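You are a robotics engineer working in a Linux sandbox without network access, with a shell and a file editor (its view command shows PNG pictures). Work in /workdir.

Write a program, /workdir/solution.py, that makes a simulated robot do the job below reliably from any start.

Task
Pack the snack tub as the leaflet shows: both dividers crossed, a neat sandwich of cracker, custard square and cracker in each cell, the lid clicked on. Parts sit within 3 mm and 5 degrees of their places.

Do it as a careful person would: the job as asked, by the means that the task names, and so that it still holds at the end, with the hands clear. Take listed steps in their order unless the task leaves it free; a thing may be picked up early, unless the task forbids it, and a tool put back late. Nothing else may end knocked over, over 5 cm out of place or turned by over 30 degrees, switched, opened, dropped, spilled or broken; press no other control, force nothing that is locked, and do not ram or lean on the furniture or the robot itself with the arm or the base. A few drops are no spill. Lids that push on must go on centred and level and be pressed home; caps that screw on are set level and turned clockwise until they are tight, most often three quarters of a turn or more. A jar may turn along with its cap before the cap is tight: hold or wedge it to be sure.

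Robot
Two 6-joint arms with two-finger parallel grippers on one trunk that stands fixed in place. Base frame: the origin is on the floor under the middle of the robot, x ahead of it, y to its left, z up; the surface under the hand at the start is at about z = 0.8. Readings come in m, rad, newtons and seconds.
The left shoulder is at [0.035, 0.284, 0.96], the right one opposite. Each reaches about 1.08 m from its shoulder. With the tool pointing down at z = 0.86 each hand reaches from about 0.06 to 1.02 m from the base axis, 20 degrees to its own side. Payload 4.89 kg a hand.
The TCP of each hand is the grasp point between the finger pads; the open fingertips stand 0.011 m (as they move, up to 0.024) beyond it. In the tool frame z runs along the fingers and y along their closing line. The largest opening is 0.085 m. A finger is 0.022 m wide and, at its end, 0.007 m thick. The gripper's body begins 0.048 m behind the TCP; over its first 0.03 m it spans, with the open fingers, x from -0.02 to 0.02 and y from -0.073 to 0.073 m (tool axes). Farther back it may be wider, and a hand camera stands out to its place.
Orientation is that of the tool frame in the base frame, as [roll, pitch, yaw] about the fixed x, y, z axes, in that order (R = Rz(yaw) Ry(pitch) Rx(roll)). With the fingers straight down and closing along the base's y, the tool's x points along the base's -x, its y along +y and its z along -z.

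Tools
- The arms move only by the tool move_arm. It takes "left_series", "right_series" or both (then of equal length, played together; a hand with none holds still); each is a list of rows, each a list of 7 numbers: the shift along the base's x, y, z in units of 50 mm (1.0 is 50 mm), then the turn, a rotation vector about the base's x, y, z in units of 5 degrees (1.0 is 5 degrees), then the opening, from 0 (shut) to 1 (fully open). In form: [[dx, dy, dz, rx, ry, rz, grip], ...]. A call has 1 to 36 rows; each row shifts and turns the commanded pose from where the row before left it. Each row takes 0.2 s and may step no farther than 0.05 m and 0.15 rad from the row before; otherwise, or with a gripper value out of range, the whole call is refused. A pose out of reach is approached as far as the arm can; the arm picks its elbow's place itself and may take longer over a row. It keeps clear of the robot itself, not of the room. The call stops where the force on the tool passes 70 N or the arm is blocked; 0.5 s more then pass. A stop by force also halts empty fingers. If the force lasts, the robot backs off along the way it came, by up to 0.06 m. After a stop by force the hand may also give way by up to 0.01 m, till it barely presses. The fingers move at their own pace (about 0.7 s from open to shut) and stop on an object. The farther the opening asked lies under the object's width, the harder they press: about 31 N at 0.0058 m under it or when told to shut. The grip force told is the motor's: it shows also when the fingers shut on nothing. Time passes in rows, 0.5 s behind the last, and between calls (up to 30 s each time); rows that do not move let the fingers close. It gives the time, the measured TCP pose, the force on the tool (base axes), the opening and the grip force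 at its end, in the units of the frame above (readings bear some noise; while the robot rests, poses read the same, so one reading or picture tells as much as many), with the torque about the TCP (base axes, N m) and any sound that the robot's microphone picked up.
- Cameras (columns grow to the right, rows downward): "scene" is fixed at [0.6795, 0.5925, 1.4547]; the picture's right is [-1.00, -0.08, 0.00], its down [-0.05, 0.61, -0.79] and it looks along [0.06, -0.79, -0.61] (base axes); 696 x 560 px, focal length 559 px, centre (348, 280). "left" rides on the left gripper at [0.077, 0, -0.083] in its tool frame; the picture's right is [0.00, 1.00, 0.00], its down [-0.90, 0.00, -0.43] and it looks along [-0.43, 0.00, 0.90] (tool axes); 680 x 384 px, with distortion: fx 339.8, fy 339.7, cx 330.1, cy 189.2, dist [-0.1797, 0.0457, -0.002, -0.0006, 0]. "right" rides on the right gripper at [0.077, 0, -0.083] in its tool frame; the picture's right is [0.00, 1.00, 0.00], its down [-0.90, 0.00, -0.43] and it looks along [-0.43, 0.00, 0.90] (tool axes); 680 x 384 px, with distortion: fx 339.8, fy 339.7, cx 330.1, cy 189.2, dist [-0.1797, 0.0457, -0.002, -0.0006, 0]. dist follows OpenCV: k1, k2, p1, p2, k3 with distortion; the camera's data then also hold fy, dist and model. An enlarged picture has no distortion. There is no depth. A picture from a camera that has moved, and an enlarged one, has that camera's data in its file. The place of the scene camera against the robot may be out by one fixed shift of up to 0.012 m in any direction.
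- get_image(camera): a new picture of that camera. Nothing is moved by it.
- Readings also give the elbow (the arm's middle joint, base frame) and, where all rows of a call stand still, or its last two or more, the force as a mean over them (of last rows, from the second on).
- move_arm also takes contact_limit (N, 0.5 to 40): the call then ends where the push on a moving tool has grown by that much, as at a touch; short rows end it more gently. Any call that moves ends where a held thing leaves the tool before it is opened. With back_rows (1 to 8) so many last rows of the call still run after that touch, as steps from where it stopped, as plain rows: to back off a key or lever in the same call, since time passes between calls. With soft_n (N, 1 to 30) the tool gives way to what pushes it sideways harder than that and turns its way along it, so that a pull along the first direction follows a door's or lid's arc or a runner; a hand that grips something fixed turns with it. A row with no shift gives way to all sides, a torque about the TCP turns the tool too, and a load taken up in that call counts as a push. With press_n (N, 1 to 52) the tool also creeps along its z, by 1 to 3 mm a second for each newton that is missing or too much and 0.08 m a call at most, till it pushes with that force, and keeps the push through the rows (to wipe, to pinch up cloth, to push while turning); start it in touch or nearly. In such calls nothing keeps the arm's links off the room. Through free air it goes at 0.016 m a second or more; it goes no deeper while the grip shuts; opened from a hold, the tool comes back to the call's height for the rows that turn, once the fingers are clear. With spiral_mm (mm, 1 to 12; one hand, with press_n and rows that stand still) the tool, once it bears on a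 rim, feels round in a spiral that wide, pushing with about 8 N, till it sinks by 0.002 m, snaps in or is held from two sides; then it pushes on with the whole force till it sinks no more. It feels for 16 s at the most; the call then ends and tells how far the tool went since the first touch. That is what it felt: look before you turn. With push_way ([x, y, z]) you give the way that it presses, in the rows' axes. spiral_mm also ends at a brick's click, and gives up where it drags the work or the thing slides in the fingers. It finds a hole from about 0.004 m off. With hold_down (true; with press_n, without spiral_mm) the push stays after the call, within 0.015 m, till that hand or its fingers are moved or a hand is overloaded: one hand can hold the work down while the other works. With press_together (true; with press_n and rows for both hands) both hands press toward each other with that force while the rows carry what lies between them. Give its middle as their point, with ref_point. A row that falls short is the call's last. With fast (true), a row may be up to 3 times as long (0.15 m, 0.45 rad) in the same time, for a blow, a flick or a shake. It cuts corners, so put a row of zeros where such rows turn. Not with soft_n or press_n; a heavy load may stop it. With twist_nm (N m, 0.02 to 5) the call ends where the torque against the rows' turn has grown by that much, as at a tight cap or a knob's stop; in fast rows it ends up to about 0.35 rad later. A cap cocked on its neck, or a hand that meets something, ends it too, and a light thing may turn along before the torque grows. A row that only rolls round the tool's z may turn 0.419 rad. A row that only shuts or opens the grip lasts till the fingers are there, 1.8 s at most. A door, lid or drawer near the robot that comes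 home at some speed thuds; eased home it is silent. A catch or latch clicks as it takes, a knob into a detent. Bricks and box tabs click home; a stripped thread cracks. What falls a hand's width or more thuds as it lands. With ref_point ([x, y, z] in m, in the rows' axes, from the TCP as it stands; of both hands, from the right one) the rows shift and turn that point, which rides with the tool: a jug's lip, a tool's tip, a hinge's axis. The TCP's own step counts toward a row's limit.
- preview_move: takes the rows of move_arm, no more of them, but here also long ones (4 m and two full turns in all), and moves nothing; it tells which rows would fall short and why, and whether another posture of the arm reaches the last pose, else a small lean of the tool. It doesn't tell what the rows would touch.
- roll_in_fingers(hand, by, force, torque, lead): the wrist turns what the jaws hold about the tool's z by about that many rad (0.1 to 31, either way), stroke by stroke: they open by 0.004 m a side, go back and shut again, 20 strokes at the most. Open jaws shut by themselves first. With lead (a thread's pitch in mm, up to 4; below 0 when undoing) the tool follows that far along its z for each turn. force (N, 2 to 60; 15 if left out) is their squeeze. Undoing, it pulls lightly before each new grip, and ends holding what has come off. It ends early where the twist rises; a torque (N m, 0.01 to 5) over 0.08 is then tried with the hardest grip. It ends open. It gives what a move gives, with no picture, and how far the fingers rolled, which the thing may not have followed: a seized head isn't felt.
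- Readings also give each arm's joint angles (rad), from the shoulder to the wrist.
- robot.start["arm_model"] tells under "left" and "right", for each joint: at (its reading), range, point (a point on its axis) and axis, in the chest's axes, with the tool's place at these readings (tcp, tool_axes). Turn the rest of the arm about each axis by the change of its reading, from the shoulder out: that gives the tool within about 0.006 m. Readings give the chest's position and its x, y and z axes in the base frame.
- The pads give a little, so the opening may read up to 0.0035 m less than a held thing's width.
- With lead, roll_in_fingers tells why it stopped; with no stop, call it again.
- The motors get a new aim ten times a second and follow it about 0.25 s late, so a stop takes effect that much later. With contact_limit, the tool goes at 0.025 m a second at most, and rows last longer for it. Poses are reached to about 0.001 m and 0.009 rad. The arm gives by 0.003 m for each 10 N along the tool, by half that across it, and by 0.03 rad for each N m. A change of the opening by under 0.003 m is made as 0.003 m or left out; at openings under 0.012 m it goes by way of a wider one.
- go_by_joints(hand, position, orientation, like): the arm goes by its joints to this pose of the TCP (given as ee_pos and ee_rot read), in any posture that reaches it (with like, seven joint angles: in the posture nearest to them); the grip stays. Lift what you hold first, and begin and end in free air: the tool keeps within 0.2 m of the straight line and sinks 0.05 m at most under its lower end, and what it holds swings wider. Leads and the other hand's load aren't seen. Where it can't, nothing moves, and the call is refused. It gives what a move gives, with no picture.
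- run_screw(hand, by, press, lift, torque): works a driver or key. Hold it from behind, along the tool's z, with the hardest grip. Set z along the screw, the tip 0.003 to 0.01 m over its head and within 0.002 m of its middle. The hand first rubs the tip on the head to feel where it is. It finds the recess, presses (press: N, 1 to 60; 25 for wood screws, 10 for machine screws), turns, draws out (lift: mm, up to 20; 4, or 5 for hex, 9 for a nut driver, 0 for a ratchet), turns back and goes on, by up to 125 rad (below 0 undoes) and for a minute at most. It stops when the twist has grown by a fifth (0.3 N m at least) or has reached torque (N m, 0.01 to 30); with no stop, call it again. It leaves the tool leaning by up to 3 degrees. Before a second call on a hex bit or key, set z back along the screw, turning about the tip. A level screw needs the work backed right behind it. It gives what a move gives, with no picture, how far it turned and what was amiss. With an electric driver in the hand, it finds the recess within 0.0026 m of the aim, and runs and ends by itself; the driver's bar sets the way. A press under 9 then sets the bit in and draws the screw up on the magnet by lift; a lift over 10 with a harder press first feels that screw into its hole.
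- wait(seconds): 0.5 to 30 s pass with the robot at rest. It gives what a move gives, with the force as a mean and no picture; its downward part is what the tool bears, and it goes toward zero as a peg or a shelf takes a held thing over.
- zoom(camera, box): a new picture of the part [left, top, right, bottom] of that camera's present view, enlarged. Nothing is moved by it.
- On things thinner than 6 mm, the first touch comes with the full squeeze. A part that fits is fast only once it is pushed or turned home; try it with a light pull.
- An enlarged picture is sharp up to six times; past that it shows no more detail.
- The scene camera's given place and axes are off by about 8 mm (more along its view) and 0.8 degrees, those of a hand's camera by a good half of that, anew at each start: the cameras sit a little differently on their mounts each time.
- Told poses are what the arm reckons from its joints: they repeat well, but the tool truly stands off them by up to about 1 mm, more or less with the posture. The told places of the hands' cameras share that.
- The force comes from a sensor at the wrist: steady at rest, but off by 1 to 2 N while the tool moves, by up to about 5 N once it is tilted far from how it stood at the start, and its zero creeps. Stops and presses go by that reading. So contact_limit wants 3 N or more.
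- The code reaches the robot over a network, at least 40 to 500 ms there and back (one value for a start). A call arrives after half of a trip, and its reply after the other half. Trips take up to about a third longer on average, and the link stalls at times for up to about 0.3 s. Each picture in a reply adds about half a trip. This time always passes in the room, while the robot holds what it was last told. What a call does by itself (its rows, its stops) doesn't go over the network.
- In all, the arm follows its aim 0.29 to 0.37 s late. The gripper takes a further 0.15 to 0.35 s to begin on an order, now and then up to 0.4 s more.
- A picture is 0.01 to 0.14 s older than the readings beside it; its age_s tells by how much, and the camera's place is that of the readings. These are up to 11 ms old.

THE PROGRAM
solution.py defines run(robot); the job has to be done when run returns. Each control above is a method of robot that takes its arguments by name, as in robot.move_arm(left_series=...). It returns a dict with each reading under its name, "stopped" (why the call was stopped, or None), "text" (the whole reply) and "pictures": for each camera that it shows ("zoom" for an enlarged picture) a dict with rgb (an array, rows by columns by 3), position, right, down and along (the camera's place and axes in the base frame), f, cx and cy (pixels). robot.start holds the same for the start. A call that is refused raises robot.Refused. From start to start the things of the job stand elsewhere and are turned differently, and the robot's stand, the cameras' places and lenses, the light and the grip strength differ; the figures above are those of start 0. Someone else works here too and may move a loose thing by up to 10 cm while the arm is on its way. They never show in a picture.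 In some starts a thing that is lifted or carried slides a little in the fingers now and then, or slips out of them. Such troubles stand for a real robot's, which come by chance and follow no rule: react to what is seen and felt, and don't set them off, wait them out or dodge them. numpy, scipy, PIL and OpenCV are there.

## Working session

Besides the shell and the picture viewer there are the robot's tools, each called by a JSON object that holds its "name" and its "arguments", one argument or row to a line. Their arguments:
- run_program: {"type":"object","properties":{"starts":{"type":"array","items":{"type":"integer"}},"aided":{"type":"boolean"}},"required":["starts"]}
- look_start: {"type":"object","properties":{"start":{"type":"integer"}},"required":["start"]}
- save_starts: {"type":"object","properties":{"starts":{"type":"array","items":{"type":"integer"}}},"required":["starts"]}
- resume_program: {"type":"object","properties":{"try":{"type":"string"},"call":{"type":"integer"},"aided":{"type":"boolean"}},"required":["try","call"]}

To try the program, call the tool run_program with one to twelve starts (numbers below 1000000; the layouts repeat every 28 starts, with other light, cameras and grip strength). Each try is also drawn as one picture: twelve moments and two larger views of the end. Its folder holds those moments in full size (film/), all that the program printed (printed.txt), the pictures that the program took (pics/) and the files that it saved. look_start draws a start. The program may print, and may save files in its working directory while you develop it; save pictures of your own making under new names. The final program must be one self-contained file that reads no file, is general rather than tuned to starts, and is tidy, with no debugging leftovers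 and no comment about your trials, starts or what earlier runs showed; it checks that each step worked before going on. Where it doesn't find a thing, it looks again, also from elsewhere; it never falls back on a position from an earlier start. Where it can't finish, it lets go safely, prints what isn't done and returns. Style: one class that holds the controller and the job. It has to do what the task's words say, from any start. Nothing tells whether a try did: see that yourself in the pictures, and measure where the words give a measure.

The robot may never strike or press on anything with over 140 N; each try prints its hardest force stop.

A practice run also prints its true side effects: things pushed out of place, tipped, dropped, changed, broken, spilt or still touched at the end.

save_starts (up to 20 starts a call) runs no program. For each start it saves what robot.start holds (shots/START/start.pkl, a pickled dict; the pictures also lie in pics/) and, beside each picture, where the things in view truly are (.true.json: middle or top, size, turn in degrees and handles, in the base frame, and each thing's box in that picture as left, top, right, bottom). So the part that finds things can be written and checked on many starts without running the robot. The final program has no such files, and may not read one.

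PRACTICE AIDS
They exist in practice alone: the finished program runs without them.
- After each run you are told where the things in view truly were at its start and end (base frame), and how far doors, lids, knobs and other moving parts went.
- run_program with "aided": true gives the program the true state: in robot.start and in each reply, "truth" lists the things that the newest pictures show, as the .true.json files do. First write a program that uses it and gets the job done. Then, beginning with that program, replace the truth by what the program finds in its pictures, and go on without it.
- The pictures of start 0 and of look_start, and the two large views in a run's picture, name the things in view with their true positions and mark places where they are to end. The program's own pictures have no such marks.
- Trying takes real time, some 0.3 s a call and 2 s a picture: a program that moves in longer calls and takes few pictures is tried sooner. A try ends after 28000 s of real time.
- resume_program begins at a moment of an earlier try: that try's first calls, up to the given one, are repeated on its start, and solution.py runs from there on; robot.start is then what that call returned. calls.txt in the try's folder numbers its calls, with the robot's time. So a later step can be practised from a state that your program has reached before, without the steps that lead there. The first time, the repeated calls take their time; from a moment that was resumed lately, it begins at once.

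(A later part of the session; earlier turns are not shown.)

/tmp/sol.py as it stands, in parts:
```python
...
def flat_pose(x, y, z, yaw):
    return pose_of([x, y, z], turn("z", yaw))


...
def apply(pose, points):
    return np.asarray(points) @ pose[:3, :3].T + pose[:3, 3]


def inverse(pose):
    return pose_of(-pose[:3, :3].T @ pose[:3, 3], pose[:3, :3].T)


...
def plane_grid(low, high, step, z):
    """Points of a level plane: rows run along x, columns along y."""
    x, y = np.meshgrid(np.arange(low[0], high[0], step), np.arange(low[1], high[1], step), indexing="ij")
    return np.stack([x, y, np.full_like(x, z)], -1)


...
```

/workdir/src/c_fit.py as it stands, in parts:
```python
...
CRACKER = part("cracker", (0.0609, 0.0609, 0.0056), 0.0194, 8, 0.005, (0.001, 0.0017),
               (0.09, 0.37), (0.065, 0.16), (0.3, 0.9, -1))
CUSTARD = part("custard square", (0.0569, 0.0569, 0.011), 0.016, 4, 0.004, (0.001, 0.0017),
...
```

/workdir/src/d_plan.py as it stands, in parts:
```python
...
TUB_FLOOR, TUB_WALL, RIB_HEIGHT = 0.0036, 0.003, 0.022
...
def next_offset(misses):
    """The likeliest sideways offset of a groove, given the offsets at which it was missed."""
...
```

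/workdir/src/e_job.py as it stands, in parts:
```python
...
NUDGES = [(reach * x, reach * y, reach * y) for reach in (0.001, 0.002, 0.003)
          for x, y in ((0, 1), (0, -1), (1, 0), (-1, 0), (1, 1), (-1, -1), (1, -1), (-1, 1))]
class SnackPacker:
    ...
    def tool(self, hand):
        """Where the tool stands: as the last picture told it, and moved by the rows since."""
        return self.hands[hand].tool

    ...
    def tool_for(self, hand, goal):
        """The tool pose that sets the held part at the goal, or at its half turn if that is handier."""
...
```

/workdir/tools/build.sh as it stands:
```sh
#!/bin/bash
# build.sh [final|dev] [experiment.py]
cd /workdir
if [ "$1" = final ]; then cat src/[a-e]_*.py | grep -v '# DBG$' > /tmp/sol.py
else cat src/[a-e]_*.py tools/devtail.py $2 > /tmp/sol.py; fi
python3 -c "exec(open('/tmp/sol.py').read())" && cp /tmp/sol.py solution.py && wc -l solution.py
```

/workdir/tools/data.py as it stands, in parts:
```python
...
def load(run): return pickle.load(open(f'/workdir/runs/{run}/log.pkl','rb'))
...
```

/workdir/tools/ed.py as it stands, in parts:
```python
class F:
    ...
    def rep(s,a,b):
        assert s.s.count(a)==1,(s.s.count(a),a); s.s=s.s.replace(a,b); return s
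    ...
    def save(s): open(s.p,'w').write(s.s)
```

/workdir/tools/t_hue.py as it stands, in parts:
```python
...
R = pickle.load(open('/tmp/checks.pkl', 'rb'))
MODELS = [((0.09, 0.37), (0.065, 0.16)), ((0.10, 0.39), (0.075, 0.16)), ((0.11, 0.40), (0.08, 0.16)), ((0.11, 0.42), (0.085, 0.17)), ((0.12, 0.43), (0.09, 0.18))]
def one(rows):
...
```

```bash
cd /workdir; cat src/e_job.py | sed -n 520,995p
```

```text
                    free.append(felt)
                    break
            else:
                return force, torque
        return None

    def work_in(self, hand, goal, low_enough):
        """Lowers the held part toward its goal; True if it got low enough. Where it catches, it is
        lifted a little and set over. The torque tells which end of a divider has caught."""
        load = self.hands[hand].load
        half, thin = load.kind.size[0] / 2, load.kind.thin
        goal = self.tool_for(hand, goal) @ load.pose
        aim, misses, nudges = np.zeros(3), {1: [], -1: []}, iter(np.diff([(0, 0, 0)] + NUDGES, axis=0))
        for _ in NUDGES:
            depth = self.height_over(hand, goal) - low_enough + (0.002 if thin else 0.009)
            bearing = self.sink(hand, depth, torque_limit=TOUCH_TORQUE if thin else np.inf)
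            height = self.height_over(hand, goal)
            if bearing is None or height < low_enough:
                return True
            force, torque = bearing
            ends = (1, -1) if abs(torque) < 0.03 * force else (-1,) if torque > 0 else (1,)
            print("  caught at", round(height, 4), round(force, 1), round(torque, 3), (aim * 1e3).round(1))  # DBG
            if thin and abs(height - RIB_HEIGHT) < 0.004:
                for end in ends:
                    misses[end].append(apply(inverse(goal) @ self.tool(hand) @ load.pose, [end * half, 0, 0])[1])
                    aim[end] = next_offset(misses[end])
            elif thin and height > RIB_HEIGHT and len(ends) == 1:
                aim[0] -= 0.0005 * ends[0]
            else:
                aim += next(nudges)
            aside = flat_pose(aim[0], (aim[1] + aim[-1]) / 2, height + 0.003,
                              np.degrees((aim[1] - aim[-1]) / (2 * half)))
            lifted = shifted(self.tool(hand), 0.003 * UP)
            self.move(hand, lifted, lifted, goal @ aside @ inverse(load.pose), step=0.001)
        return False

    def let_go(self, hand, opening):
        """Opens the fingers, and notes where the part that they held was last."""
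        arm = self.hands[hand]
        if arm.load and arm.load.kind is not TUB:
            x, y, z = (self.tool(hand) @ arm.load.pose)[:3, 3]
            self.stray = flat_pose(x, y, min(z, TABLE_Z + 0.02), 0)
        arm.load = None
        self.set_opening(hand, opening)

    def release(self, hand):
        """Lets go and lifts the fingers straight out."""
        arm = self.hands[hand]
        self.let_go(hand, arm.load.hold.release)
        tool = self.tool(hand)
        self.move(hand, shifted(tool, 0.012 * UP), step=0.004)
        self.move(hand, shifted(tool, max(TRAVEL_Z - tool[2, 3], 0.03) * UP), step=0.012)

    def set_down(self, hand, goal):
        """Puts the held part on the table, the rack or the stand."""
        kind = self.hands[hand].load.kind
        self.carry(hand, goal)
        self.look(hand)
        if kind.thin:
            self.work_in(hand, goal, 0.004)
        self.glide(hand, self.tool_for(hand, goal), step=0.002, contact_limit=4)
        self.release(hand)
        self.known[kind.name] = [goal] + self.known[kind.name][:kind.count - 1]

    def hand_over(self, giver, taker, kind, pose, hold):
        """One hand takes a part from the other, which then backs off."""
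        arm = self.hands[taker]
        arm.opening = hold.ready + 0.01
        self.move(taker, pose @ hold.tool @ STEP_BACK)
        self.move(taker, pose @ hold.tool, step=0.005, contact_limit=5)
        self.grip(taker, kind, hold)
        given, self.hands[giver].load = self.hands[giver].load, None
        arm.load = SimpleNamespace(kind=kind, pose=inverse(hold.tool), hold=hold, origin=given.origin)
        self.set_opening(giver, given.hold.ready)
        self.move(giver, self.tool(giver) @ STEP_BACK, step=0.005)

    def stand_up(self, kind, side):
        """The helper takes a divider that the packer holds by its edges, turns it upright and hands it back."""
        load = self.hands[PACKER].load
        load.origin = flat_pose(*load.origin[:2, 3], underside(load.kind, load.origin) + kind.size[2] / 2,
                                yaw_of(load.origin))
        lying = shifted(self.tool_for(PACKER, MEETING), 0.008 * UP) @ load.pose
        flat = max(turns_of(lying @ side, 180), key=lambda pose: pose[0, 0])
        end = grasp([0.02 - kind.size[0] / 2, 0, 0], 0, 90, kind.size[1], 0.022, (0.0,), 0.022)
        waiting = MEETING @ end.tool @ STEP_BACK
        try:
            self.move(HELPER, waiting, flat @ end.tool @ STEP_BACK)
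            self.carry(PACKER, MEETING)
            self.hand_over(PACKER, HELPER, kind, flat, end)
            self.move(HELPER, MEETING @ end.tool, step=0.015)
            self.hand_over(HELPER, PACKER, kind, MEETING, next(grasps(kind)))
        finally:
            self.let_go(HELPER, end.ready)
            self.move(HELPER, waiting, pose_of(PARKED[HELPER], tool_rotation(0)))

    def press_on(self, hand, kind, pose, start):
        """Brings the half-open fingers down to where a push or a drag of a part starts."""
        self.hands[hand].opening = NUDGE_OPENING
        self.failed_grasps, self.stray = [], pose
        self.travel(hand, shifted(start, (TRAVEL_Z + 0.01 - start[2, 3]) * UP))
        self.move(hand, start, step=0.004, contact_limit=4)

    def drag_clear(self, kind, pose):
        """Drags a fallen divider to where the fingers have room beside it."""
        twist = way_out(kind, pose, self.solids(kind, pose))
        tools = [pose_of([*pose[:2, 3], top_of(kind, pose) + 0.004], tool_rotation(yaw_of(pose) + yaw, lean))
                 @ pose_of([0, 0, -tip_length(NUDGE_OPENING)]) for lean in LEANS for yaw in (90, -90)]
        self.press_on(PACKER, kind, pose, max(tools, key=lambda tool: reaches(PACKER, shifted(tool, 0.04 * UP))))
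        print("Drag clear", (twist[:2] * 1e3).round(), round(np.degrees(twist[5])))  # DBG
        self.drag(PACKER, twist, 2 * (top_of(kind, pose) - pose[2, 3]) + 0.004)
        self.lift_clear(PACKER)

    def drag(self, hand, twist, depth):
        """Keeps the fingertips pressed lightly on a part, that far down at most, and takes it along."""
        count = int(np.ceil(np.max(abs(twist) / RESOLUTION / [1, 1, 1, 1, 1, 3])))
        free, lowest = self.feel(hand)[0], self.tool(hand)[2, 3] - depth
        for _ in range(count + 1):
            while self.feel(hand)[0] - free < TOUCH_FORCE and self.tool(hand)[2, 3] > lowest:
                self.feel(hand, RESOLUTION[2])
            self.play(hand, [twist / count])
        self.feel(hand)

    def nudge(self, hand, kind, pose):
        """Brings food that lies askew in the tub to the middle of its cell: by its high edge if
        it leans and the fingers get behind that, else by its top. Gives what was dragged along under it."""
        leans = tilt_of(pose) > 10
        downhill = pose[:3, 2] * [1, 1, 0] / np.sin(np.radians(tilt_of(pose))) if leans else np.zeros(3)
        cell = min((self.tub @ place for _, place in STEPS[2:6]),
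                   key=lambda at: gap(at, shifted(pose, 0.02 * downhill)))
        shift, swing = (cell - pose)[:3, 3] * [1, 1, 0], wrap(yaw_of(cell) - yaw_of(pose), kind.period)
        tools = [end @ hold.tool for hold in grasps(kind) for end in turns_of(cell, 180)]
        tool = next((tool for tool in tools if reaches(hand, shifted(tool, 0.04 * UP))), tools[0])
        tool = pose_of([*pose[:2, 3], top_of(kind, pose) + 0.004], turn("z", -swing) @ tool[:3, :3])
        tool = tool @ pose_of([0, 0, -tip_length(NUDGE_OPENING)])
        path = [shifted(tool, -0.0075 * UP - back * downhill) for back in np.arange(0.08, 0, -0.001)]
        behind = next((at for at in path if clearance(at, NUDGE_OPENING, [(kind, pose)]) < 0.004), tool)
        pushes = leans and clearance(behind, NUDGE_OPENING, self.solids(kind, pose)) > 0
        start = behind if pushes else tool
        self.press_on(hand, kind, pose, start)
        print("Nudge", kind.name, pushes, (shift * 1e3).round(1), round(swing), round(tilt_of(pose)))  # DBG
        if pushes:
            self.glide(hand, shifted(start, (max(shift @ downhill, 0.0) + 0.007) * downhill),
                       step=0.002, contact_limit=4)
        else:
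            self.drag(hand, np.array([*shift, 0, 0, np.radians(swing)]), 2 * (top_of(kind, pose) - pose[2, 3]) + 0.003)
        self.lift_clear(hand)
        return [(other, place) for other, place in self.packed[2:] if gap(self.tub @ place, cell) < 0.01 and not pushes]

    # ------------------------------------------------------------ the job

    def better_spot(self, tub):
        """A free spot, and a grasp to get the tub there, where the arm reaches its cells with less effort."""
        staying = packing_effort(PACKER, tub, np.zeros((1, 3)))[0]
        if self.packed and np.isfinite(staying):
            return None
        obstacles = self.obstacles(TUB, tub)
        ground = cv2.convexHull(np.float32(np.concatenate([footprint(kind, pose)
                                                           for kind, pose in obstacles + [(TUB, tub)]])))
        shifts = plane_grid((-0.2, -0.2), (0.2, 0.2), 0.005, 0.0).reshape(-1, 3)
        spots = []
        for angle in range(-90, 90, 5):
            turned = tub @ flat_pose(0, 0, 0, angle)
            costs = packing_effort(PACKER, turned, shifts) + 0.7 + 8 * np.linalg.norm(shifts, axis=1) + abs(angle) / 150
            spots += [(cost, turned, shift) for cost, shift in zip(costs, shifts) if np.isfinite(cost)]
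        for cost, turned, shift in sorted(spots, key=lambda spot: spot[0]):
            if cost > staying:
                return None
            goal = shifted(turned, shift)
            if all(cv2.pointPolygonTest(ground, tuple(corner), True) > -0.01 for corner in footprint(TUB, goal)) \
                    and all(flat_gap(TUB, goal, kind, pose) > (0.016 if kind is CUSTARD else 0.008)
                            for kind, pose in obstacles if gap(goal, pose) < 0.13 + kind.size[0]):
                choice = self.choose_grasp(PACKER, TUB, tub, goal)
                if choice:
                    return goal, choice
        if not np.isfinite(staying):
            raise LookupError("the tub can't be brought within reach")
        return None

    def make_tub_reachable(self):
        """Shifts and turns the tub, if need be, so that the arm gets to all its cells."""
        tub, views = self.locate(PACKER, TUB, self.tub)
        spot = self.better_spot(tub)
        if spot:
            goal, choice = spot
            self.pick(PACKER, TUB, views, *choice)
            self.set_down(PACKER, goal)
            self.locate(PACKER, TUB, goal)
        if not self.packed:
            # The far cells come first, so that nothing is carried over a finished layer.
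            self.known[TUB.name] = [max(turns_of(self.tub, 180), key=lambda pose: pose[0, 1])]

    def move_to_rack(self, hand, kind, views, pose):
        """Lays a part that can't go straight to its place on the rack, in the packing arm's reach.
        False if this hand has no way to."""
        others = [(other, at) for other, at in self.obstacles(kind, pose) if other is not RACK]
        height = (RACK.size[2] + kind.size[2]) / 2
        if kind is LID:
            spots = [flat_pose(along, 0, height, 0) for along in (-0.045, 0.045, 0.0)]
        else:
            spots = [flat_pose(x, y, height, 90) for x in SLAT_PLACES[:3] for y in (0.035, -0.035)]
        goals = [max(turns_of(rack, 180), key=lambda at: at[1, 0]) @ spot
                 for rack in self.fixture(RACK) for spot in spots]
        for goal in goals:
            if gap(goal, pose) > 0.01 and all(flat_gap(kind, goal, other, at) > 0.004 for other, at in others):
                choice = self.choose_grasp(hand, kind, pose, goal, rough=True)
                if choice:
                    self.pick(hand, kind, views, *choice)
                    self.set_down(hand, goal)
                    return True
        return False

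    def is_in_tub(self, kind, pose):
        return kind.period == 90.0 and distance_to(TUB, self.tub, pose[:3, 3]) < 0.005

    def next_guess(self, kind):
        """Where to look for the next part: one that lies in the tub or was lost on the way goes
        first, then the one nearest to the tub."""
        stray, self.stray = self.stray, None
        for pose in self.known[kind.name]:
            if self.is_in_tub(kind, pose):
                return pose
        if stray is not None:
            for pose in self.known[kind.name]:
                if gap(stray, pose) < 0.02:
                    return pose
            with suppress(LookupError):
                hand = hands_by_distance(stray)[0]
                self.take_turn(hand)
                return self.locate(hand, kind, stray)[0]
        guesses = self.known[kind.name] or [shifted(stand, (self.tub - stand)[:3, 3] / 2)
                                            for stand in self.fixture(STAND) if kind.plate]
        if not guesses:
            raise LookupError(f"no {kind.name} is in sight")
        return min(guesses, key=lambda pose: flat_gap(kind, pose, TUB, self.tub))

    def sort_out(self, hand, kind, pose):
        """Nudges food in the tub. If that shifts a stack, the food is taken off and the stack is set right."""
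        for _ in range(4):
            stack = self.nudge(hand, kind, pose)
            if not stack:
                return
            pose, views = self.locate(hand, kind, pose)
            if self.move_to_rack(hand, kind, views, pose):
                break
        else:
            raise RuntimeError(f"a {kind.name} is stuck in the tub")
        under, place = stack[-1]
        for _ in range(4):
            tub, views = self.locate(hand, TUB, self.tub)
            pose = fit_loose(views, under, tub @ place, 0.015, 8).pose
            print("Stack", under.name, ((inverse(tub @ place) @ pose)[:3, 3] * 1e3).round(1))  # DBG
            if is_at(under, pose, tub @ place, 0.6):
                break
            self.nudge(hand, under, pose)
        self.stray = None

    def wants_nudge(self, kind, pose, place):
        """Whether food in the tub lies on the floor of its own cell, or has already eluded the fingers."""
        at_home = gap(pose, self.tub @ place) < 0.025 and len(self.packed) < 6
        on_floor = underside(kind, pose) < TABLE_Z + TUB_FLOOR + 0.003
        return at_home and on_floor or sum(gap(pose, failed) < 0.03 for failed in self.failed_grasps) > 1

    def is_in_stand(self, kind, place):
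        """Whether a close look finds the divider in its stand, ready to be taken."""
        self.take_turn(PACKER)
        for guess in self.known[kind.name] or [shifted(stand, 0.014 * UP) for stand in self.fixture(STAND)]:
            with suppress(LookupError):
                pose = self.locate(PACKER, kind, guess)[0]
                if any(self.choose_grasp(hand, kind, pose, self.tub @ place) for hand in ARM_BASE):
                    return True
        self.known[kind.name] = []
        return False

    def fetch_fallen(self, kind, place):
        """Takes up a divider that has fallen: by its faces if it still stands, else by its edges."""
        fallen = FALLEN[kind.name]
        self.take_turn(PACKER)
        for _ in range(4):
            pose, views = self.locate(PACKER, fallen, self.next_guess(fallen))
            self.known[fallen.name] = []
            top = slot_side(views, fallen, pose) * (1 if kind is LONG else -1)
            standing = pose @ pose_of([0, 0, 0], turn("x", -90 * top))
            print("Fallen", pose[:3, 3].round(4), round(yaw_of(pose)), round(tilt_of(pose)), top, [(t["centre"], t["yaw"], t["tilt"]) for t in self.reply.get("truth") or [] if t["name"] == kind.name])  # DBG
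            choice = standing[2, 2] > 0.7 and self.choose_grasp(PACKER, kind, standing, self.tub @ place)
            if choice:
                return self.pick(PACKER, kind, views, *choice)
            choice = self.choose_grasp(PACKER, fallen, pose, MEETING, rough=True)
            if choice:
                self.pick(PACKER, fallen, views, *choice)
                return self.stand_up(kind, inverse(choice[0]) @ standing)
            self.drag_clear(fallen, pose)
        raise LookupError(f"the fingers can't get at the {fallen.name}")

    def fetch(self, kind, place):
        """Takes a part of this kind with a hand that can bring it to its place, and names that hand.
        Food that lies askew in the tub may be nudged instead; then no hand is named."""
        if kind.thin and not self.is_in_stand(kind, place):
            self.fetch_fallen(kind, place)
            return PACKER
        for _ in range(3):
            guess = self.next_guess(kind)
            able = [hand for hand in ARM_BASE if self.choose_grasp(hand, kind, guess, self.tub @ place)]
            for hand in able + [hand for hand in hands_by_distance(guess) if hand not in able]:
                self.take_turn(hand)
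                if hand == HELPER and hand in able:
                    self.locate(hand, TUB, self.tub)
                guess, views = self.locate(hand, kind, guess)
                choice = (hand == PACKER or hand in able) and self.choose_grasp(hand, kind, guess, self.tub @ place)
                in_tub = self.is_in_tub(kind, guess)
                if in_tub and self.wants_nudge(kind, guess, place):
                    return self.sort_out(hand, kind, guess)
                if choice:
                    self.pick(hand, kind, views, *choice)
                    return hand
                if not kind.thin and self.move_to_rack(hand, kind, views, guess):
                    break
                if in_tub:
                    return self.sort_out(hand, kind, guess)
            else:
                break
        raise LookupError(f"the fingers can't get at the {kind.name}")

    def gauge_divider(self, hand, goal):
        """Touches the rim with each end in turn, which shows how the divider hangs in the fingers."""
        load = self.hands[hand].load
        ends = np.array([[way * (load.kind.size[0] / 2 - 0.010), 0, -load.kind.size[2] / 2] for way in (1, -1)])
        level = shifted(self.tool_for(hand, goal), (self.hover(load.kind, goal) - goal)[:3, 3])
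        sags, lift = [], 0.016
        for end in ends:
            tool = shifted(level, (level @ load.pose)[:3, 0] * np.sign(end[0]) * 0.012 + lift * UP)
            self.move(hand, shifted(self.tool(hand), (tool - self.tool(hand))[2, 3] * UP), tool, step=0.01)
            if not self.sink(hand, lift + 0.022, 2 * TOUCH_FORCE, TOUCH_TORQUE):
                raise LookupError(f"the {load.kind.name} doesn't meet the rim")
            sags.append(apply(self.tool(hand) @ load.pose, end)[2] - RIM_Z + 0.0003)
            lift = abs(sags[0]) + 0.002
        print("   sags", np.round(sags, 4))  # DBG
        self.move(hand, shifted(self.tool(hand), (max(sags) - sags[1] + 0.006) * UP), step=0.01)
        pitch = np.degrees((sags[0] - sags[1]) / (2 * ends[0, 0])) * (np.ptp(sags) > 0.002)
        load.pose = load.pose @ pose_of([0, 0, -np.mean(sags)], turn("y", pitch))

    def insert_divider(self, hand, kind, place):
        """Works the divider into its grooves and pushes it down to the floor."""
        self.carry(hand, self.tub @ place)
        self.gauge_divider(hand, self.tub @ place)
        self.line_up(hand, place)
        goal = self.tub @ place
        if not self.work_in(hand, goal, RIB_HEIGHT - 0.006 if kind is LONG else 0.010):
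            raise LookupError(f"the {kind.name} doesn't find its grooves")
        self.sink(hand, self.height_over(hand, goal) + 0.002, 6.0)
        print("  pushed", self.height_over(hand, goal))  # DBG
        if self.height_over(hand, goal) > 0.003:
            raise LookupError(f"the {kind.name} doesn't go down")
        self.release(hand)

    def lay_food(self, hand, kind, place):
        """Lowers the part to its place, but no deeper than the fingers' links clear the rim."""
        self.carry(hand, self.tub @ place)
        self.line_up(hand, place)
        goal = self.tub @ place
        links = apply(self.tool_for(hand, goal),
                      [[x, 0, tip_length(kind.size[1]) - FINGER_DEPTH] for x in (-0.01, 0.01)])
        end = max(RIM_Z - links[:, 2].min(), 0.0)
        self.move(hand, shifted(self.tool(hand), (0.009 - self.height_over(hand, goal)) * UP),
                  step=0.002, contact_limit=4)
        self.sink(hand, self.height_over(hand, goal) - end)
        print("   touch", round(self.height_over(hand, goal), 4))  # DBG
        if self.height_over(hand, goal) > max(end + 0.002, 0.004):
            self.stray = goal
            raise LookupError(f"something lies in the {kind.name}'s place")
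        self.release(hand)

    def close_lid(self, hand, kind, place):
        """Nests the lid on the rim, presses it home and tries it with a light pull."""
        goal = self.tub @ place
        self.carry(hand, goal)
        for _ in range(2):
            self.look(hand)
            self.move(hand, shifted(self.tool_for(hand, goal), 0.015 * UP), step=0.005)
        bare = self.feel(hand)[0]
        if not self.work_in(hand, goal, 0.005) or self.height_over(hand, goal) < -0.002:
            raise LookupError("the lid doesn't nest on the tub")
        nested = self.tool(hand)
        for _ in range(20):
            force = self.feel(hand, 0.002)[0] - bare
            if "snap" in str(self.reply.get("heard")) or force > 45:
                break
        print("   pressed", force, self.reply.get("heard"))  # DBG
        self.move(hand, shifted(nested, 0.002 * UP), step=0.003)
        weight = bare - self.feel(hand)[0]
        print("   weight", weight)  # DBG
        self.move(hand, shifted(nested, -0.002 * UP), step=0.001)
        if weight < 1.0:
            raise LookupError("the lid hasn't clicked on")
        self.clicked = True
        self.release(hand)

    def sits_right(self, kind, place):
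        """Looks into the tub: True if the part is at its place. Else any that lies there is listed as loose."""
        self.take_turn(PACKER)
        if kind is LID:
            if not self.clicked:
                return False
            off = inverse(self.tub @ place) @ self.locate(PACKER, LID, self.tub @ place)[0]
            print("Lid off", (off[:3, 3] * 1e3).round(1), round(tilt_of(off), 1))  # DBG
            return abs(off[2, 3]) < 0.004 and tilt_of(off) < 2
        tub, views = self.locate(PACKER, TUB, self.tub)
        goal = tub @ place
        if kind.thin:
            fit = fit_pose(views, kind, goal, freedom(y=0.005, z=0.003, pitch=0.03, yaw=0.05))
            found = [fit.pose] if fit.support > 0.6 else []
        else:
            found = self.notice(views, kind, tub[:2, 3] - 0.12, tub[:2, 3] + 0.12)
        for pose in found:
            if gap(pose, goal) < 0.02: print(kind.name, place[:2, 3], "off", ((inverse(goal) @ pose)[:3, 3] * 1e3).round(1), round(wrap(yaw_of(inverse(goal) @ pose), kind.period), 1), round(tilt_of(pose), 1))  # DBG
            if is_at(kind, pose, goal):
                self.stray = None
                self.known[kind.name] = [other for other in self.known[kind.name] if other is not pose]
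                return True
        return False

    def empty_hands(self):
        """Puts back what a hand still holds and lifts both hands clear."""
        for hand, arm in self.hands.items():
            if arm.load and self.holds(hand):
                self.lift_clear(hand, TRAVEL_Z + 0.015, 0.004)
                self.set_down(hand, arm.load.origin)
            else:
                self.let_go(hand, min(self.reply[hand + "_gripper_width"] + 0.004 * self.holds(hand), MAX_OPENING))
                self.lift_clear(hand)

    def pack(self, kind, place):
        """One step of the leaflet, tried again till the part is seen to sit right."""
        put = self.insert_divider if kind.thin else self.close_lid if kind is LID else self.lay_food
        for attempt in range(ATTEMPTS):
            try:
                if attempt or not self.packed:
                    self.empty_hands()
                    self.survey(attempt)
                    self.make_tub_reachable()
                if attempt and self.sits_right(kind, place):
                    return
                hand = self.fetch(kind, place)
                if hand:
                    put(hand, kind, place)
                if self.sits_right(kind, place):
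                    return
                print(f"Looking again: the {kind.name} doesn't sit right.")
            except LookupError as trouble:
                print(f"Looking again: {trouble}.")
        raise RuntimeError(f"the {kind.name} could not be put in its place")

    def give_up(self, reason):
        """Lets go safely and tells what is left to do."""
        for step in (self.empty_hands, self.empty_hands, lambda: self.park(PACKER)):
            with suppress(LookupError, self.robot.Refused):
                step()
        left = ", ".join(kind.name for kind, _ in STEPS[len(self.packed):])
        print(f"Stopped: {reason}. Not packed: {left or 'nothing'}.")

    def run(self):
        try:
            for kind, place in STEPS:
                self.pack(kind, place)
                self.packed.append((kind, place))
            self.park(PACKER)
        except (RuntimeError, LookupError, self.robot.Refused) as reason:
            self.give_up(reason)
        else:
            print("The tub is packed and its lid is on.")


def run(robot):
    SnackPacker(robot).run()
```

```bash
cd /workdir; cat src/a_geometry.py; cat src/d_plan.py; cat /tmp/x.py
```

```text
"""Packs a snack tub: crossed dividers, four cracker sandwiches and the lid."""
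from contextlib import suppress
from types import SimpleNamespace

import cv2
import numpy as np
from scipy.optimize import least_squares
from scipy.spatial.transform import Rotation

UP = np.array([0.0, 0.0, 1.0])
FINGERS_DOWN = np.diag([-1.0, 1.0, -1.0])
MAX_OPENING = 0.085
FINGER_DEPTH = 0.0384
TABLE_Z = 0.8
RESOLUTION = np.array([0.001] * 3 + [np.radians(0.5)] * 3)


# ---------------------------------------------------------------- poses

def pose_of(position, rotation=None):
    pose = np.eye(4)
    pose[:3, 3] = position
    if rotation is not None:
        pose[:3, :3] = rotation
    return pose


def turn(axis, degrees):
    return Rotation.from_euler(axis, degrees, degrees=True).as_matrix()


def flat_pose(x, y, z, yaw):
    return pose_of([x, y, z], turn("z", yaw))


def small_move(twist):
    """The pose made of a shift and a rotation vector."""
    return pose_of(twist[:3], Rotation.from_rotvec(twist[3:]).as_matrix())


def twist_between(start, goal):
    """The shift and the rotation vector, in base axes, that lead from one pose to the other."""
    return np.concatenate([(goal - start)[:3, 3], Rotation.from_matrix(goal[:3, :3] @ start[:3, :3].T).as_rotvec()])


def twisted(pose, twist):
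    return pose_of(pose[:3, 3] + twist[:3], small_move(twist)[:3, :3] @ pose[:3, :3])


def shifted(pose, shift):
    moved = pose.copy()
    moved[:3, 3] += shift
    return moved


def apply(pose, points):
    return np.asarray(points) @ pose[:3, :3].T + pose[:3, 3]


def inverse(pose):
    return pose_of(-pose[:3, :3].T @ pose[:3, 3], pose[:3, :3].T)


def yaw_of(pose):
    return np.degrees(np.arctan2(pose[1, 0], pose[0, 0]))


def tilt_of(pose):
    return np.degrees(np.arccos(np.clip(abs(pose[2, 2]), 0.0, 1.0)))


def wrap(angle, period=360.0):
    return (angle + period / 2) % period - period / 2


def gap(a, b):
    """Distance of two poses in the table's plane."""
    return np.linalg.norm(a[:2, 3] - b[:2, 3])


def tool_rotation(yaw, lean=0.0, roll=0.0):
    """Fingers down; at yaw 0 they close along y and a lean points them ahead."""
    return turn("z", yaw) @ FINGERS_DOWN @ turn("y", -lean) @ turn("x", roll)


def tool_yaw(pose):
    return np.degrees(np.arctan2(-pose[0, 1], pose[1, 1]))


def tip_length(opening):
    """How far the fingertips stand beyond the TCP: they swing on a parallel linkage."""
    return np.sqrt(0.0575 ** 2 - (opening / 2 - 0.0055) ** 2) - 0.033


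def box_corners(low, high):
    return np.array([[x, y, z] for x in (low[0], high[0]) for y in (low[1], high[1])
                     for z in (low[2], high[2])])


# ---------------------------------------------------------------- reach

PACKER, HELPER = "right", "left"
ARM_BASE = {"right": np.array([0.06, -0.42, 0.96]), "left": np.array([0.06, 0.42, 0.96])}
LONGEST_SPAN = 0.808
WIDEST_YAW = 128.0
CAMERA = pose_of([0.077, 0.0, -0.083], turn("y", -25.486) @ turn("z", 90))


def span(hand, positions, rotation):
    """How far upper arm and forearm must span for the tool to stand at each position."""
    along = rotation[:, 2]
    wrist = np.asarray(positions) - 0.242 * along - ARM_BASE[hand]
    aside = np.arcsin(0.134 / np.hypot(wrist[..., 0], wrist[..., 1])) * (1 if hand == "right" else -1)
    heading = np.arctan2(wrist[..., 1], wrist[..., 0]) - aside
    ahead = np.stack([np.cos(heading), np.sin(heading), 0 * heading], -1)
    link = np.cross(along, np.cross(UP, ahead))
    wrist = wrist - 0.1 * link / np.linalg.norm(link, axis=-1, keepdims=True)
    return np.hypot((wrist * ahead).sum(-1), wrist[..., 2])


def reaches(hand, tool):
    return abs(tool_yaw(tool)) < WIDEST_YAW and span(hand, tool[:3, 3], tool[:3, :3]) <= LONGEST_SPAN


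def hands_by_distance(pose):
    return sorted(ARM_BASE, key=lambda hand: np.linalg.norm(pose[:3, 3] - ARM_BASE[hand]) + 0.1 * (hand == HELPER))


def drawn_in(hand, tool):
    """The pose, moved toward the arm's base as far as it is out of reach."""
    inward = (ARM_BASE[hand] - tool[:3, 3]) * [1, 1, 0]
    while (excess := span(hand, tool[:3, 3], tool[:3, :3]) - LONGEST_SPAN - 0.002) > 0:
        tool = shifted(tool, inward / np.linalg.norm(inward) * (excess + 0.0002))
    return tool


def viewpoint(target, yaw, lean, distance, roll=0.0):
    """The tool pose whose camera looks at the target from that distance."""
    camera = pose_of(target, tool_rotation(yaw, lean, roll) @ CAMERA[:3, :3])
    return camera @ pose_of([0, 0, -distance]) @ inverse(CAMERA)


# ---------------------------------------------------------------- places and grasps

RIM_Z = TABLE_Z + TUB.size[2]
TUB_FLOOR, TUB_WALL, RIB_HEIGHT = 0.0036, 0.003, 0.022
LEANS = (0.0, 5.0, 10.0, 15.0, 20.0)
ROUGH_LEANS = (30.0, -10.0, -20.0, -30.0, -40.0, -50.0, -60.0)
HANDLE = np.array([0.071, 0.014, 0.016])
RACK = part("rack", (0.340, 0.135, 0.014))
SLAT_PLACES = (-0.135, -0.045, 0.045, 0.135)
TABLE = part("table", (4.0, 4.0, 0.1)), pose_of([0, 0, TABLE_Z - 0.05])
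HAND_BOXES = [((-0.020, 0, -0.078), (0.020, 0.073, -0.048)), ((-0.045, 0, -0.250), (0.045, 0.060, -0.078)),
              ((0.030, 0, -0.120), (0.100, 0.025, -0.068))]
WALLS = [(part("wall", (TUB.size[axis], TUB_WALL, TUB.size[2])),
          flat_pose(0, 0, 0, 90 * axis) @ pose_of([0, side * (TUB.size[1 - axis] - TUB_WALL) / 2, 0]))
         for axis in (0, 1) for side in (1, -1)]
WALLS += [(part("floor", (*TUB.size[:2], TUB_FLOOR)), pose_of([0, 0, (TUB_FLOOR - TUB.size[2]) / 2]))]
PIECES = {TUB.name: WALLS,
          RACK.name: [(part("slat", (0.038, *RACK.size[1:])), pose_of([x, 0, 0])) for x in SLAT_PLACES],
          STAND.name: [(part("rails", (STAND.size[0], 0.020, STAND.size[2])), pose_of([0, y, 0]))
                       for y in (0.028, -0.028)]
          + [(part("foot", (*STAND.size[:2], 0.008)), pose_of([0, 0, -0.004]))]}


def place_in_tub(kind, x, y, over_floor, yaw):
    """A part's place in the tub's frame. The fingers close along the place's y."""
    return flat_pose(x, y, TUB_FLOOR + over_floor + (kind.size[2] - TUB.size[2]) / 2, yaw)


CELLS = [(x, y) for y in (0.036, -0.036) for x in (-0.0485, 0.0485)]
LAYERS = [(CRACKER, 0.0), (CUSTARD, CRACKER.size[2]), (CRACKER, CRACKER.size[2] + CUSTARD.size[2])]
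STEPS = [(LONG, place_in_tub(LONG, 0, 0, 0, 0)), (SHORT, place_in_tub(SHORT, 0, 0, 0, 90))]
STEPS += [(kind, place_in_tub(kind, x, y, height, 90)) for kind, height in LAYERS for x, y in CELLS]
STEPS += [(LID, place_in_tub(LID, 0, 0, 0.034, 0))]


def is_at(kind, pose, goal, share=1.0):
    """Whether a part sits at its goal, within that share of the tolerance."""
    off = inverse(goal) @ pose
    return gap(pose, goal) < 0.0025 * share and abs(wrap(yaw_of(off), kind.period)) < 4 * share \
        and -0.0045 < off[2, 3] < (0.0045 if kind.thin else 0.0025) and tilt_of(off) < (2 if kind.thin else 8)


def grasp(tips, yaw, lean, width, ready, squeezes, release, cost=0.0):
    """tool: the tool's pose in the part's frame; then the openings before, in and after the grip."""
    tool = pose_of(tips, tool_rotation(yaw, lean)) @ pose_of([0, 0, -tip_length(width)])
    return SimpleNamespace(tool=tool, width=width, ready=ready, squeezes=squeezes, release=release,
                           cost=cost + abs(lean) / 10)


def grasps(kind, rough=False):
    """The ways to hold a part; its symmetric turns come on top. Rough ones only serve to move it aside."""
    half = kind.size / 2
    for lean in LEANS + ROUGH_LEANS * rough:
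        corner = 0.011 * np.sin(np.radians(abs(lean)))
        if kind is LID:
            yield grasp([0, 0, corner + 0.002 + half[2]], 90, lean, HANDLE[0], MAX_OPENING, (0.0,), 0.080)
        elif kind.thin:
            # Held off its middle, so that the camera sees the near end and the fingers miss the crossing.
            for ready, cost in ((0.022, 0.0), (0.013, 1.0)):
                yield grasp([-0.030 if kind is LONG else -0.020, 0, 0.001], 0, lean, kind.size[1],
                            ready, (0.0,), 0.016, cost)
        elif kind is TUB:
            for yaw, wall in ((0, half[1] - TUB_WALL / 2), (90, half[0] - TUB_WALL / 2)):
                for side in (1, -1):
                    for along in (0.0, 0.035, -0.035):
                        tips = turn("z", yaw) @ [along, side * wall, half[2] - 0.016]
                        yield grasp(tips, yaw, lean, TUB_WALL, 0.022, (0.0,), 0.018, 20 * abs(along) + yaw / 300)
        else:
            width = kind.size[1]
            squeezes = np.arange(width - 0.0015, 0.051, -0.0005) if kind is CUSTARD else (width - 0.0034,)
            heights = ([(0.002 + corner, 0.0)] if kind is CUSTARD
                       else [(0.0003 + corner / 2, 0.0), (0.0008 + corner, 0.6)])
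            for height, dear in heights + [(half[2] - corner, 1.0), (2 * half[2] - 0.0035, 3.0)] * rough:
                for along in (0.0,) + ((0.015, 0.03, 0.045, half[0] - 0.011) if kind.plate
                                       else (0.01, -0.01, 0.02, -0.02)) * rough:
                    for room, cost in ((0.0085, 0.0), (0.0045, 0.5)) + ((0.003, 1.5),) * rough:
                        yield grasp([along, 0, height - half[2]], 0, lean, width, width + room, squeezes,
                                    width + 0.003, cost + dear + 6 * abs(along) / kind.size[0])


def turns_of(pose, period):
    return [pose @ flat_pose(0, 0, 0, angle) for angle in np.arange(0, 360, period)]


def underside(kind, pose):
    return apply(pose, box_corners(-kind.size / 2, kind.size / 2))[:, 2].min()


def top_of(kind, pose):
    return 2 * pose[2, 3] - underside(kind, pose) + HANDLE[2] * (kind is LID)


def over_rim(kind, pose):
    """The part's pose just clear of the tub's rim."""
    return shifted(pose, UP * max(RIM_Z + 0.005 - underside(kind, pose), 0.0))


def way_in(kind, start, goal, tub):
    """Shifts from the goal to the waypoints by which food comes to its cell, square over a long wall."""
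    (x, y), (goal_x, goal_y) = (apply(inverse(tub), pose[:3, 3])[:2] for pose in (start, goal))
    if kind.period > 90.0 or flat_gap(kind, goal, TUB, tub) > 0 or flat_gap(kind, start, TUB, tub) < 0:
        return []
    side = np.sign(y if abs(y) > 0.04 else apply(inverse(tub), ARM_BASE[PACKER])[1]) * (TUB.size[1] / 2 + 0.05)
    spots = [(x, side)] * bool(y / side < 1) + [(goal_x, side)]
    return [tub[:3, :2] @ [a - goal_x, b - goal_y] for a, b in spots]


def next_offset(misses):
    """The likeliest sideways offset of a groove, given the offsets at which it was missed."""
    offsets = np.linspace(-0.004, 0.004, 81)
    belief = np.exp(-0.5 * (offsets / 0.0013) ** 2)
    for miss in misses:
        belief *= 1 - 0.9 * np.exp(-0.5 * ((offsets - miss) / 0.0007) ** 4)
    return offsets[belief.argmax()]


def box_gap(frame, boxes, solids):
    """The least gap between boxes (low and high corner) in a frame and any of the solids;
    below zero where they overlap."""
    if not solids:
        return np.inf
    poses = np.array([inverse(frame) @ pose for _, pose in solids])
    theirs = poses[:, :3, :3].swapaxes(1, 2)
    ours = np.broadcast_to(np.eye(3), theirs.shape)
    axes = np.concatenate([ours, theirs, np.cross(ours[:, :, None], theirs[:, None]).reshape(-1, 9, 3)], 1) + 1e-12
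    axes = (axes / np.linalg.norm(axes, axis=2, keepdims=True)).swapaxes(1, 2)
    reach = (abs(boxes[:, 1] - boxes[:, 0]) @ abs(axes)
             + np.array([[kind.size] for kind, _ in solids]) @ abs(theirs @ axes))
    return (abs((boxes.mean(1) - poses[:, None, :3, 3]) @ axes) - reach / 2).max(2).min()


def clearance(tool, opening, solids):
    boxes = np.array(finger_boxes(opening) + HAND_BOXES)
    return box_gap(tool, np.concatenate([boxes, boxes * [1, -1, 1]]), solids)


def standing_beside(kind, pose, solids):
    """The solids that rise above what the part lies on."""
    return [(other, at) for other, at in solids if top_of(other, at) > pose[2, 3] - kind.size[2] / 2 + 0.003]


def way_out(kind, pose, solids):
    """A short, free shift and turn of a fallen divider that makes room for the fingers beside it."""
    beside, body = standing_beside(kind, pose, solids), np.array([[-kind.size / 2, kind.size / 2]])
    tight = min(box_gap(pose, body, beside), 0.003) - 0.001
    holds = [grasp([along, 0, -0.001], 0, 0, kind.size[1], kind.size[1] + 0.0085, (), 0)
             for along in np.linspace(-1, 1, 5) * (kind.size[0] / 2 - 0.011)]
    level = flat_pose(*pose[:3, 3], yaw_of(pose))
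    twists = [np.array([*apply(level, spot)[:2] - level[:2, 3], 0, 0, 0, np.radians(swing)])
              for spot in plane_grid((-0.08, -0.06), (0.081, 0.061), 0.01, 0.0).reshape(-1, 3)
              for swing in (0, 20, -20) if np.linalg.norm(spot) > 0.005]

    def merit(twist):
        if any(box_gap(twisted(pose, share * twist), body, beside) < tight for share in np.linspace(1, 0.125, 8)):
            return -np.inf
        room = max(clearance(twisted(level, twist) @ hold.tool, hold.ready, beside) for hold in holds)
        return min(room, 0.004) - 0.05 * np.linalg.norm(twist * [1, 1, 0, 0, 0, 0.05])

    best = max(twists, key=merit)
    if not np.isfinite(merit(best)):
        raise LookupError(f"the {kind.name} is wedged in")
    return best


def rim_points(kind, pose, margin=0.0):
    """Points all round a part's outline, at the height of its middle."""
    corners = footprint(kind, pose, margin)
    points = np.linspace(corners, np.roll(corners, 1, 0), 12).reshape(-1, 2)
    return np.column_stack([points, np.full(len(points), pose[2, 3])])


def flat_gap(kind, pose, other_kind, other):
    """The gap between two parts as seen from above; below zero where they overlap."""
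    a, b = flat_pose(*pose[:2, 3], 0, yaw_of(pose)), flat_pose(*other[:2, 3], 0, yaw_of(other))
    return min(distance_to(other_kind, b, rim_points(kind, a)).min(),
               distance_to(kind, a, rim_points(other_kind, b)).min())


def packing_effort(hand, tub, shifts):
    """For the tub moved by each shift, how much the tool must lean to get to all its places."""
    needs = []
    for kind, place in STEPS[:6] + STEPS[-1:]:
        need = np.full(len(shifts), np.inf)
        for goal in turns_of(over_rim(kind, tub @ place), 180):
            for hold in grasps(kind):
                tool = goal @ hold.tool
                if abs(tool_yaw(tool)) < WIDEST_YAW - 8:
                    within = span(hand, tool[:3, 3] + shifts, tool[:3, :3]) < LONGEST_SPAN - 0.006
                    need[within] = np.minimum(need[within], hold.cost)
        needs.append(need)
    return np.max(needs, 0) + np.mean(needs, 0)

def experiment(robot):
    job = SnackPacker(robot); arm = job.hands[PACKER]; arm.opening = 0.0
    job.feel(PACKER, -0.003)
    home = shifted(job.tool(PACKER), turn("z", 8) @ [-0.0005, 0.0006, 0])
    hold = next(grasps(SHORT)); arm.load = SimpleNamespace(kind=SHORT, pose=inverse(hold.tool), hold=hold)
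    job.known[TUB.name] = [flat_pose(0.891, -0.089, 0.823, 98)]
    for dy, dyaw, dz in ((-0.7, 0, 0), (-1.5, 0, 0), (-1.0, 0.5, 0), (-1.0, -0.5, 0), (1.2, 0.4, 0), (-1.5, 0.4, 3), (0.8, -0.7, 3)):
        goal = shifted(home @ arm.load.pose, -(0.0254 + dz / 1000) * UP) @ flat_pose(0, dy / 1000, 0, dyaw)
        job.glide(PACKER, shifted(goal, (0.0254 + dz / 1000) * UP) @ hold.tool, step=0.001)
        n = len(_OUT); ok = job.work_in(PACKER, goal, 0.010 + dz / 1000)
        _print0((dy, dyaw, dz), ok, len(_OUT) - n, " ; ".join(" ".join(l.split()[3:]) for l in _OUT[n:n + 7]))
        job.glide(PACKER, shifted(job.tool(PACKER), (home - job.tool(PACKER))[2, 3] * UP), step=0.001)
```

```bash
cd /workdir/tools; cat ed.py; grep -n "0.09, 0.37" ../src/c_fit.py; cat > /tmp/e1.py <<'EOF'
from ed import F
F('c_fit.py').rep("(0.09, 0.37), (0.065, 0.16)", "(0.11, 0.40), (0.08, 0.16)").save()
F('d_plan.py').rep('''def next_offset(misses):
    """The likeliest sideways offset of a groove, given the offsets at which it was missed."""
    offsets = np.linspace(-0.004, 0.004, 81)
    belief = np.exp(-0.5 * (offsets / 0.0013) ** 2)
    for miss in misses:
        belief *= 1 - 0.9 * np.exp(-0.5 * ((offsets - miss) / 0.0007) ** 4)
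    return offsets[belief.argmax()]
''', '''def likeliest_grooves(misses):
    """The likeliest sideways offsets of a divider's two grooves. Each miss tells the offsets
    at which the divider's ends stood, and which of them were felt to catch."""
    middle, skew = plane_grid((-0.004, -0.002), (0.004, 0.002), 0.0001, 0.0).reshape(-1, 3)[:, :2].T
    grooves = np.column_stack([middle + skew, middle - skew])
    belief = np.exp(-0.5 * ((middle / 0.0013) ** 2 + (skew / 0.0006) ** 2))
    for offsets, caught in misses:
        fits = np.exp(-0.5 * ((grooves - offsets) / 0.0007) ** 4)
        belief *= np.where(caught, 1 - 0.9 * fits, 0.5 + 0.5 * fits).prod(1)
    return grooves[belief.argmax()]
''').save()
F('e_job.py').rep('''        half, thin = load.kind.size[0] / 2, load.kind.thin
        goal = self.tool_for(hand, goal) @ load.pose
        aim, misses, nudges = np.zeros(3), {1: [], -1: []}, iter(np.diff([(0, 0, 0)] + NUDGES, axis=0))
''', '''        half, thin = load.kind.size[0] / 2, load.kind.thin
        goal = self.tool_for(hand, goal) @ load.pose
        aim, misses, nudges = np.zeros(3), [], iter(np.diff([(0, 0, 0)] + NUDGES, axis=0))
''').rep('''            ends = (1, -1) if abs(torque) < 0.03 * force else (-1,) if torque > 0 else (1,)
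''', '''            caught = np.array([torque, -torque]) < 0.03 * max(force, 0.0)
''').rep('''                for end in ends:
                    misses[end].append(apply(inverse(goal) @ self.tool(hand) @ load.pose, [end * half, 0, 0])[1])
                    aim[end] = next_offset(misses[end])
            elif thin and height > RIB_HEIGHT and len(ends) == 1:
                aim[0] -= 0.0005 * ends[0]
''', '''                ends = apply(inverse(goal) @ self.tool(hand) @ load.pose, [[half, 0, 0], [-half, 0, 0]])
                misses.append((ends[:, 1], caught))
                aim[1:] = likeliest_grooves(misses)
            elif thin and height > RIB_HEIGHT and not caught.all():
                aim[0] += 0.0005 * np.sign(torque)
''').rep('''            aside = flat_pose(aim[0], (aim[1] + aim[-1]) / 2, height + 0.003,
                              np.degrees((aim[1] - aim[-1]) / (2 * half)))
''', '''            aside = flat_pose(aim[0], aim[1:].mean(), height + 0.003, np.degrees((aim[1] - aim[2]) / (2 * half)))
''').save()
EOF
PYTHONPATH=.:$PYTHONPATH python3 /tmp/e1.py; grep -n "def plane_grid" -A8 ../src/*.py; ./build.sh dev /tmp/x.py; tail -40 devtail.py
```

```text
class F:
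    def __init__(s,p): s.p='/workdir/src/'+p; s.s=open(s.p).read()
    def rep(s,a,b):
        assert s.s.count(a)==1,(s.s.count(a),a); s.s=s.s.replace(a,b); return s
    def swap(s,start,end,new):
        assert s.s.count(start)==1,(s.s.count(start),start)
        a=s.s.index(start); b=s.s.index(end,a) if end else len(s.s); s.s=s.s[:a]+new+s.s[b:]; return s
    def save(s): open(s.p,'w').write(s.s)
19:               (0.09, 0.37), (0.065, 0.16), (0.3, 0.9, -1))
../src/b_views.py:49:def plane_grid(low, high, step, z):
../src/b_views.py-50-    """Points of a level plane: rows run along x, columns along y."""
../src/b_views.py-51-    x, y = np.meshgrid(np.arange(low[0], high[0], step), np.arange(low[1], high[1], step), indexing="ij")
../src/b_views.py-52-    return np.stack([x, y, np.full_like(x, z)], -1)
../src/b_views.py-53-
../src/b_views.py-54-
../src/b_views.py-55-def silhouette_mask(view, corners, margin):
../src/b_views.py-56-    """The pixels that a convex body covers, grown by a margin in pixels."""
../src/b_views.py-57-    share = np.linspace(0, 1, 5)[:, None, None, None]
1983 solution.py
class _Recorder:
    def __init__(self, robot):
        self._r, self.start, self.Refused = robot, robot.start, robot.Refused
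        _LOG.append(dict(call='start', args={}, reply=robot.start, notes=[]))
    def __getattr__(self, name):
        fn = getattr(self._r, name)
        def call(**kw):
            reply = fn(**kw)
            import sys
            f, st = sys._getframe(1), []
            while f:
                if 'self' in f.f_locals and f.f_code.co_name not in ('call', 'play', 'glide', 'wrapped'): st.append(f.f_code.co_name)
                f = f.f_back
            _LOG.append(dict(call=name, args=kw, reply=reply, stack=st[::-1], notes=[]))
            return reply
        return call
_fit0, _view0 = fit_pose, make_view
def make_view(*a, **k):
    v = _view0(*a, **k); v.index = len(_LOG) - 1; return v
def fit_pose(views, kind, pose, freedom, shift=0.0, swing=0.0):
    import sys
    r = _fit0(views, kind, pose, freedom, shift, swing)
    if _LOG: _LOG[-1]['notes'].append(dict(by=sys._getframe(1).f_code.co_name, kind=kind.name, views=[v.index for v in views], prior=pose, freedom=freedom, shift=shift, swing=swing, pose=r.pose, support=r.support, seen=r.seen, strength=r.strength, growth=(r.strength - r.merit) / 100))
    return r
_look0 = SnackPacker.look
def _look(self, hand):
    n = len(_LOG); arm = self.hands[hand]
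    try: return _look0(self, hand)
    finally:
        if len(_LOG) > n: _LOG[n]['state'] = dict(seat=arm.seat, rise=arm.rise, white=arm.white, width=self.reply[hand + '_gripper_width'], load=None if not arm.load else (arm.load.kind.name, arm.load.pose, arm.load.hold.tool), known={k: list(v) for k, v in self.known.items()}, fixtures=[(k.name, p) for k, p in self.fixtures.values()])
SnackPacker.look = _look
_run0 = run
def run(robot):
    try:
        (globals().get('experiment') or _run0)(_Recorder(robot))
    except Exception:
        _print0(*[l for l in _tb.format_exc().splitlines() if l.startswith("  File") or not l.startswith(" ")][-3:], sep="\n")
    finally:
        open('out.txt', 'w').write('\n'.join(_OUT) + '\n')
        with open('log.pkl', 'wb') as f: _pk.dump(_LOG, f)
```

{"name": "resume_program", "arguments": {
  "try": "053_start58",
  "call": 329
}}

```text
start 58: the program ran to its end; ended at 1371 s after 317 calls; force stops 0; side effects: cs short is still touched; picture: runs/059_start58/film.png
truly, at the start (base frame, m): snack tub middle [0.941, -0.07, 0.823], turned -92.0 degrees; long divider middle [0.955, -0.303, 0.823], turned -105.0 degrees; short divider middle [0.901, -0.288, 0.823], turned -105.0 degrees; plain cracker middle [0.678, 0.25, 0.817], turned -88.0 degrees; plain cracker middle [0.748, 0.25, 0.817], turned -88.0 degrees; custard square middle [0.797, -0.31, 0.812], turned 83.0 degrees; plain cracker middle [0.678, 0.16, 0.817], turned -91.0 degrees; plain cracker middle [0.748, 0.16, 0.817], turned -92.0 degrees; custard square middle [0.725, -0.246, 0.813], turned 85.0 degrees; plain cracker middle [0.679, 0.07, 0.817], turned -90.0 degrees; plain cracker middle [0.749, 0.07, 0.817], turned -92.0 degrees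; custard square middle [0.749, -0.412, 0.805], turned -86.0 degrees; plain cracker middle [0.679, -0.02, 0.817], turned -87.0 degrees; plain cracker middle [0.749, -0.02, 0.817], turned -89.0 degrees; custard square middle [0.679, -0.148, 0.813], turned -129.0 degrees; snack tub lid middle [0.931, 0.184, 0.814], turned -63.0 degrees
truly, at the end (base frame, m): snack tub middle [0.891, -0.087, 0.823], turned -82.0 degrees; long divider middle [0.89, -0.087, 0.819], turned -82.0 degrees; short divider middle [0.891, -0.087, 0.838], turned 7.0 degrees; plain cracker middle [0.678, 0.25, 0.817], turned -88.0 degrees; plain cracker middle [0.748, 0.25, 0.817], turned -88.0 degrees; custard square middle [0.797, -0.31, 0.812], turned 83.0 degrees; plain cracker middle [0.678, 0.16, 0.817], turned -91.0 degrees; plain cracker middle [0.748, 0.16, 0.817], turned -92.0 degrees; custard square middle [0.725, -0.246, 0.813], turned 85.0 degrees; plain cracker middle [0.679, 0.07, 0.817], turned -90.0 degrees; plain cracker middle [0.749, 0.07, 0.817], turned -92.0 degrees; custard square middle [0.749, -0.412, 0.805], turned -86.0 degrees; plain cracker middle [0.679, -0.02, 0.817], turned -87.0 degrees; plain cracker middle [0.749, -0.02, 0.817], turned -89.0 degrees; custard square middle [0.679, -0.148, 0.813], turned -129.0 degrees; snack tub lid middle [0.931, 0.184, 0.814], turned -63.0 degrees
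(-0.7, 0, 0) True 3 0.0224 2.0 -0.149 [0. 0. 0.] ; 0.0214 2.6 -0.128 [ 0. -1. -0.4] ; 0.0154 2.7 -0.07 [ 0. 1.1 -0.1]
(-1.5, 0, 0) True 9 0.0224 3.1 0.066 [0. 0. 0.] ; 0.0224 2.1 -0.141 [0. 1. 1.] ; 0.0154 2.8 -0.049 [0. 2. 1.2] ; 0.0144 4.2 -0.068 [0. 3. 2.2] ; 0.0144 3.6 -0.079 [0. 1. 0.2] ; 0.0144 4.2 0.001 [1. 2. 1.2] ; 0.0154 2.8 -0.07 [-1. 2. 1.2]
(-1.0, 0.5, 0) True 3 0.0224 2.9 0.055 [0. 0. 0.] ; 0.0154 2.4 -0.069 [0. 0.7 0.7] ; 0.0144 4.3 -0.057 [0. 1.7 1.7]
(-1.0, -0.5, 0) True 0 
(1.2, 0.4, 0) True 4 0.0194 2.2 -0.067 [0. 0. 0.] ; 0.0194 3.8 -0.067 [ 0. -0.5 -0.1] ; 0.0204 2.6 -0.078 [0. 1.7 0.9] ; 0.0194 2.8 -0.036 [ 0. -0.2 0.8]
(-1.5, 0.4, 3) True 5 0.0234 2.4 -0.058 [0. 0. 0.] ; 0.0224 2.7 -0.042 [ 0. -1. -1.2] ; 0.0224 2.7 -0.065 [0. 1.3 1.1] ; 0.0234 2.4 -0.081 [ 0. -1.9 -2.1] ; 0.0224 4.1 0.057 [ 0. -2.8 -2.2]
(0.8, -0.7, 3) True 0
```

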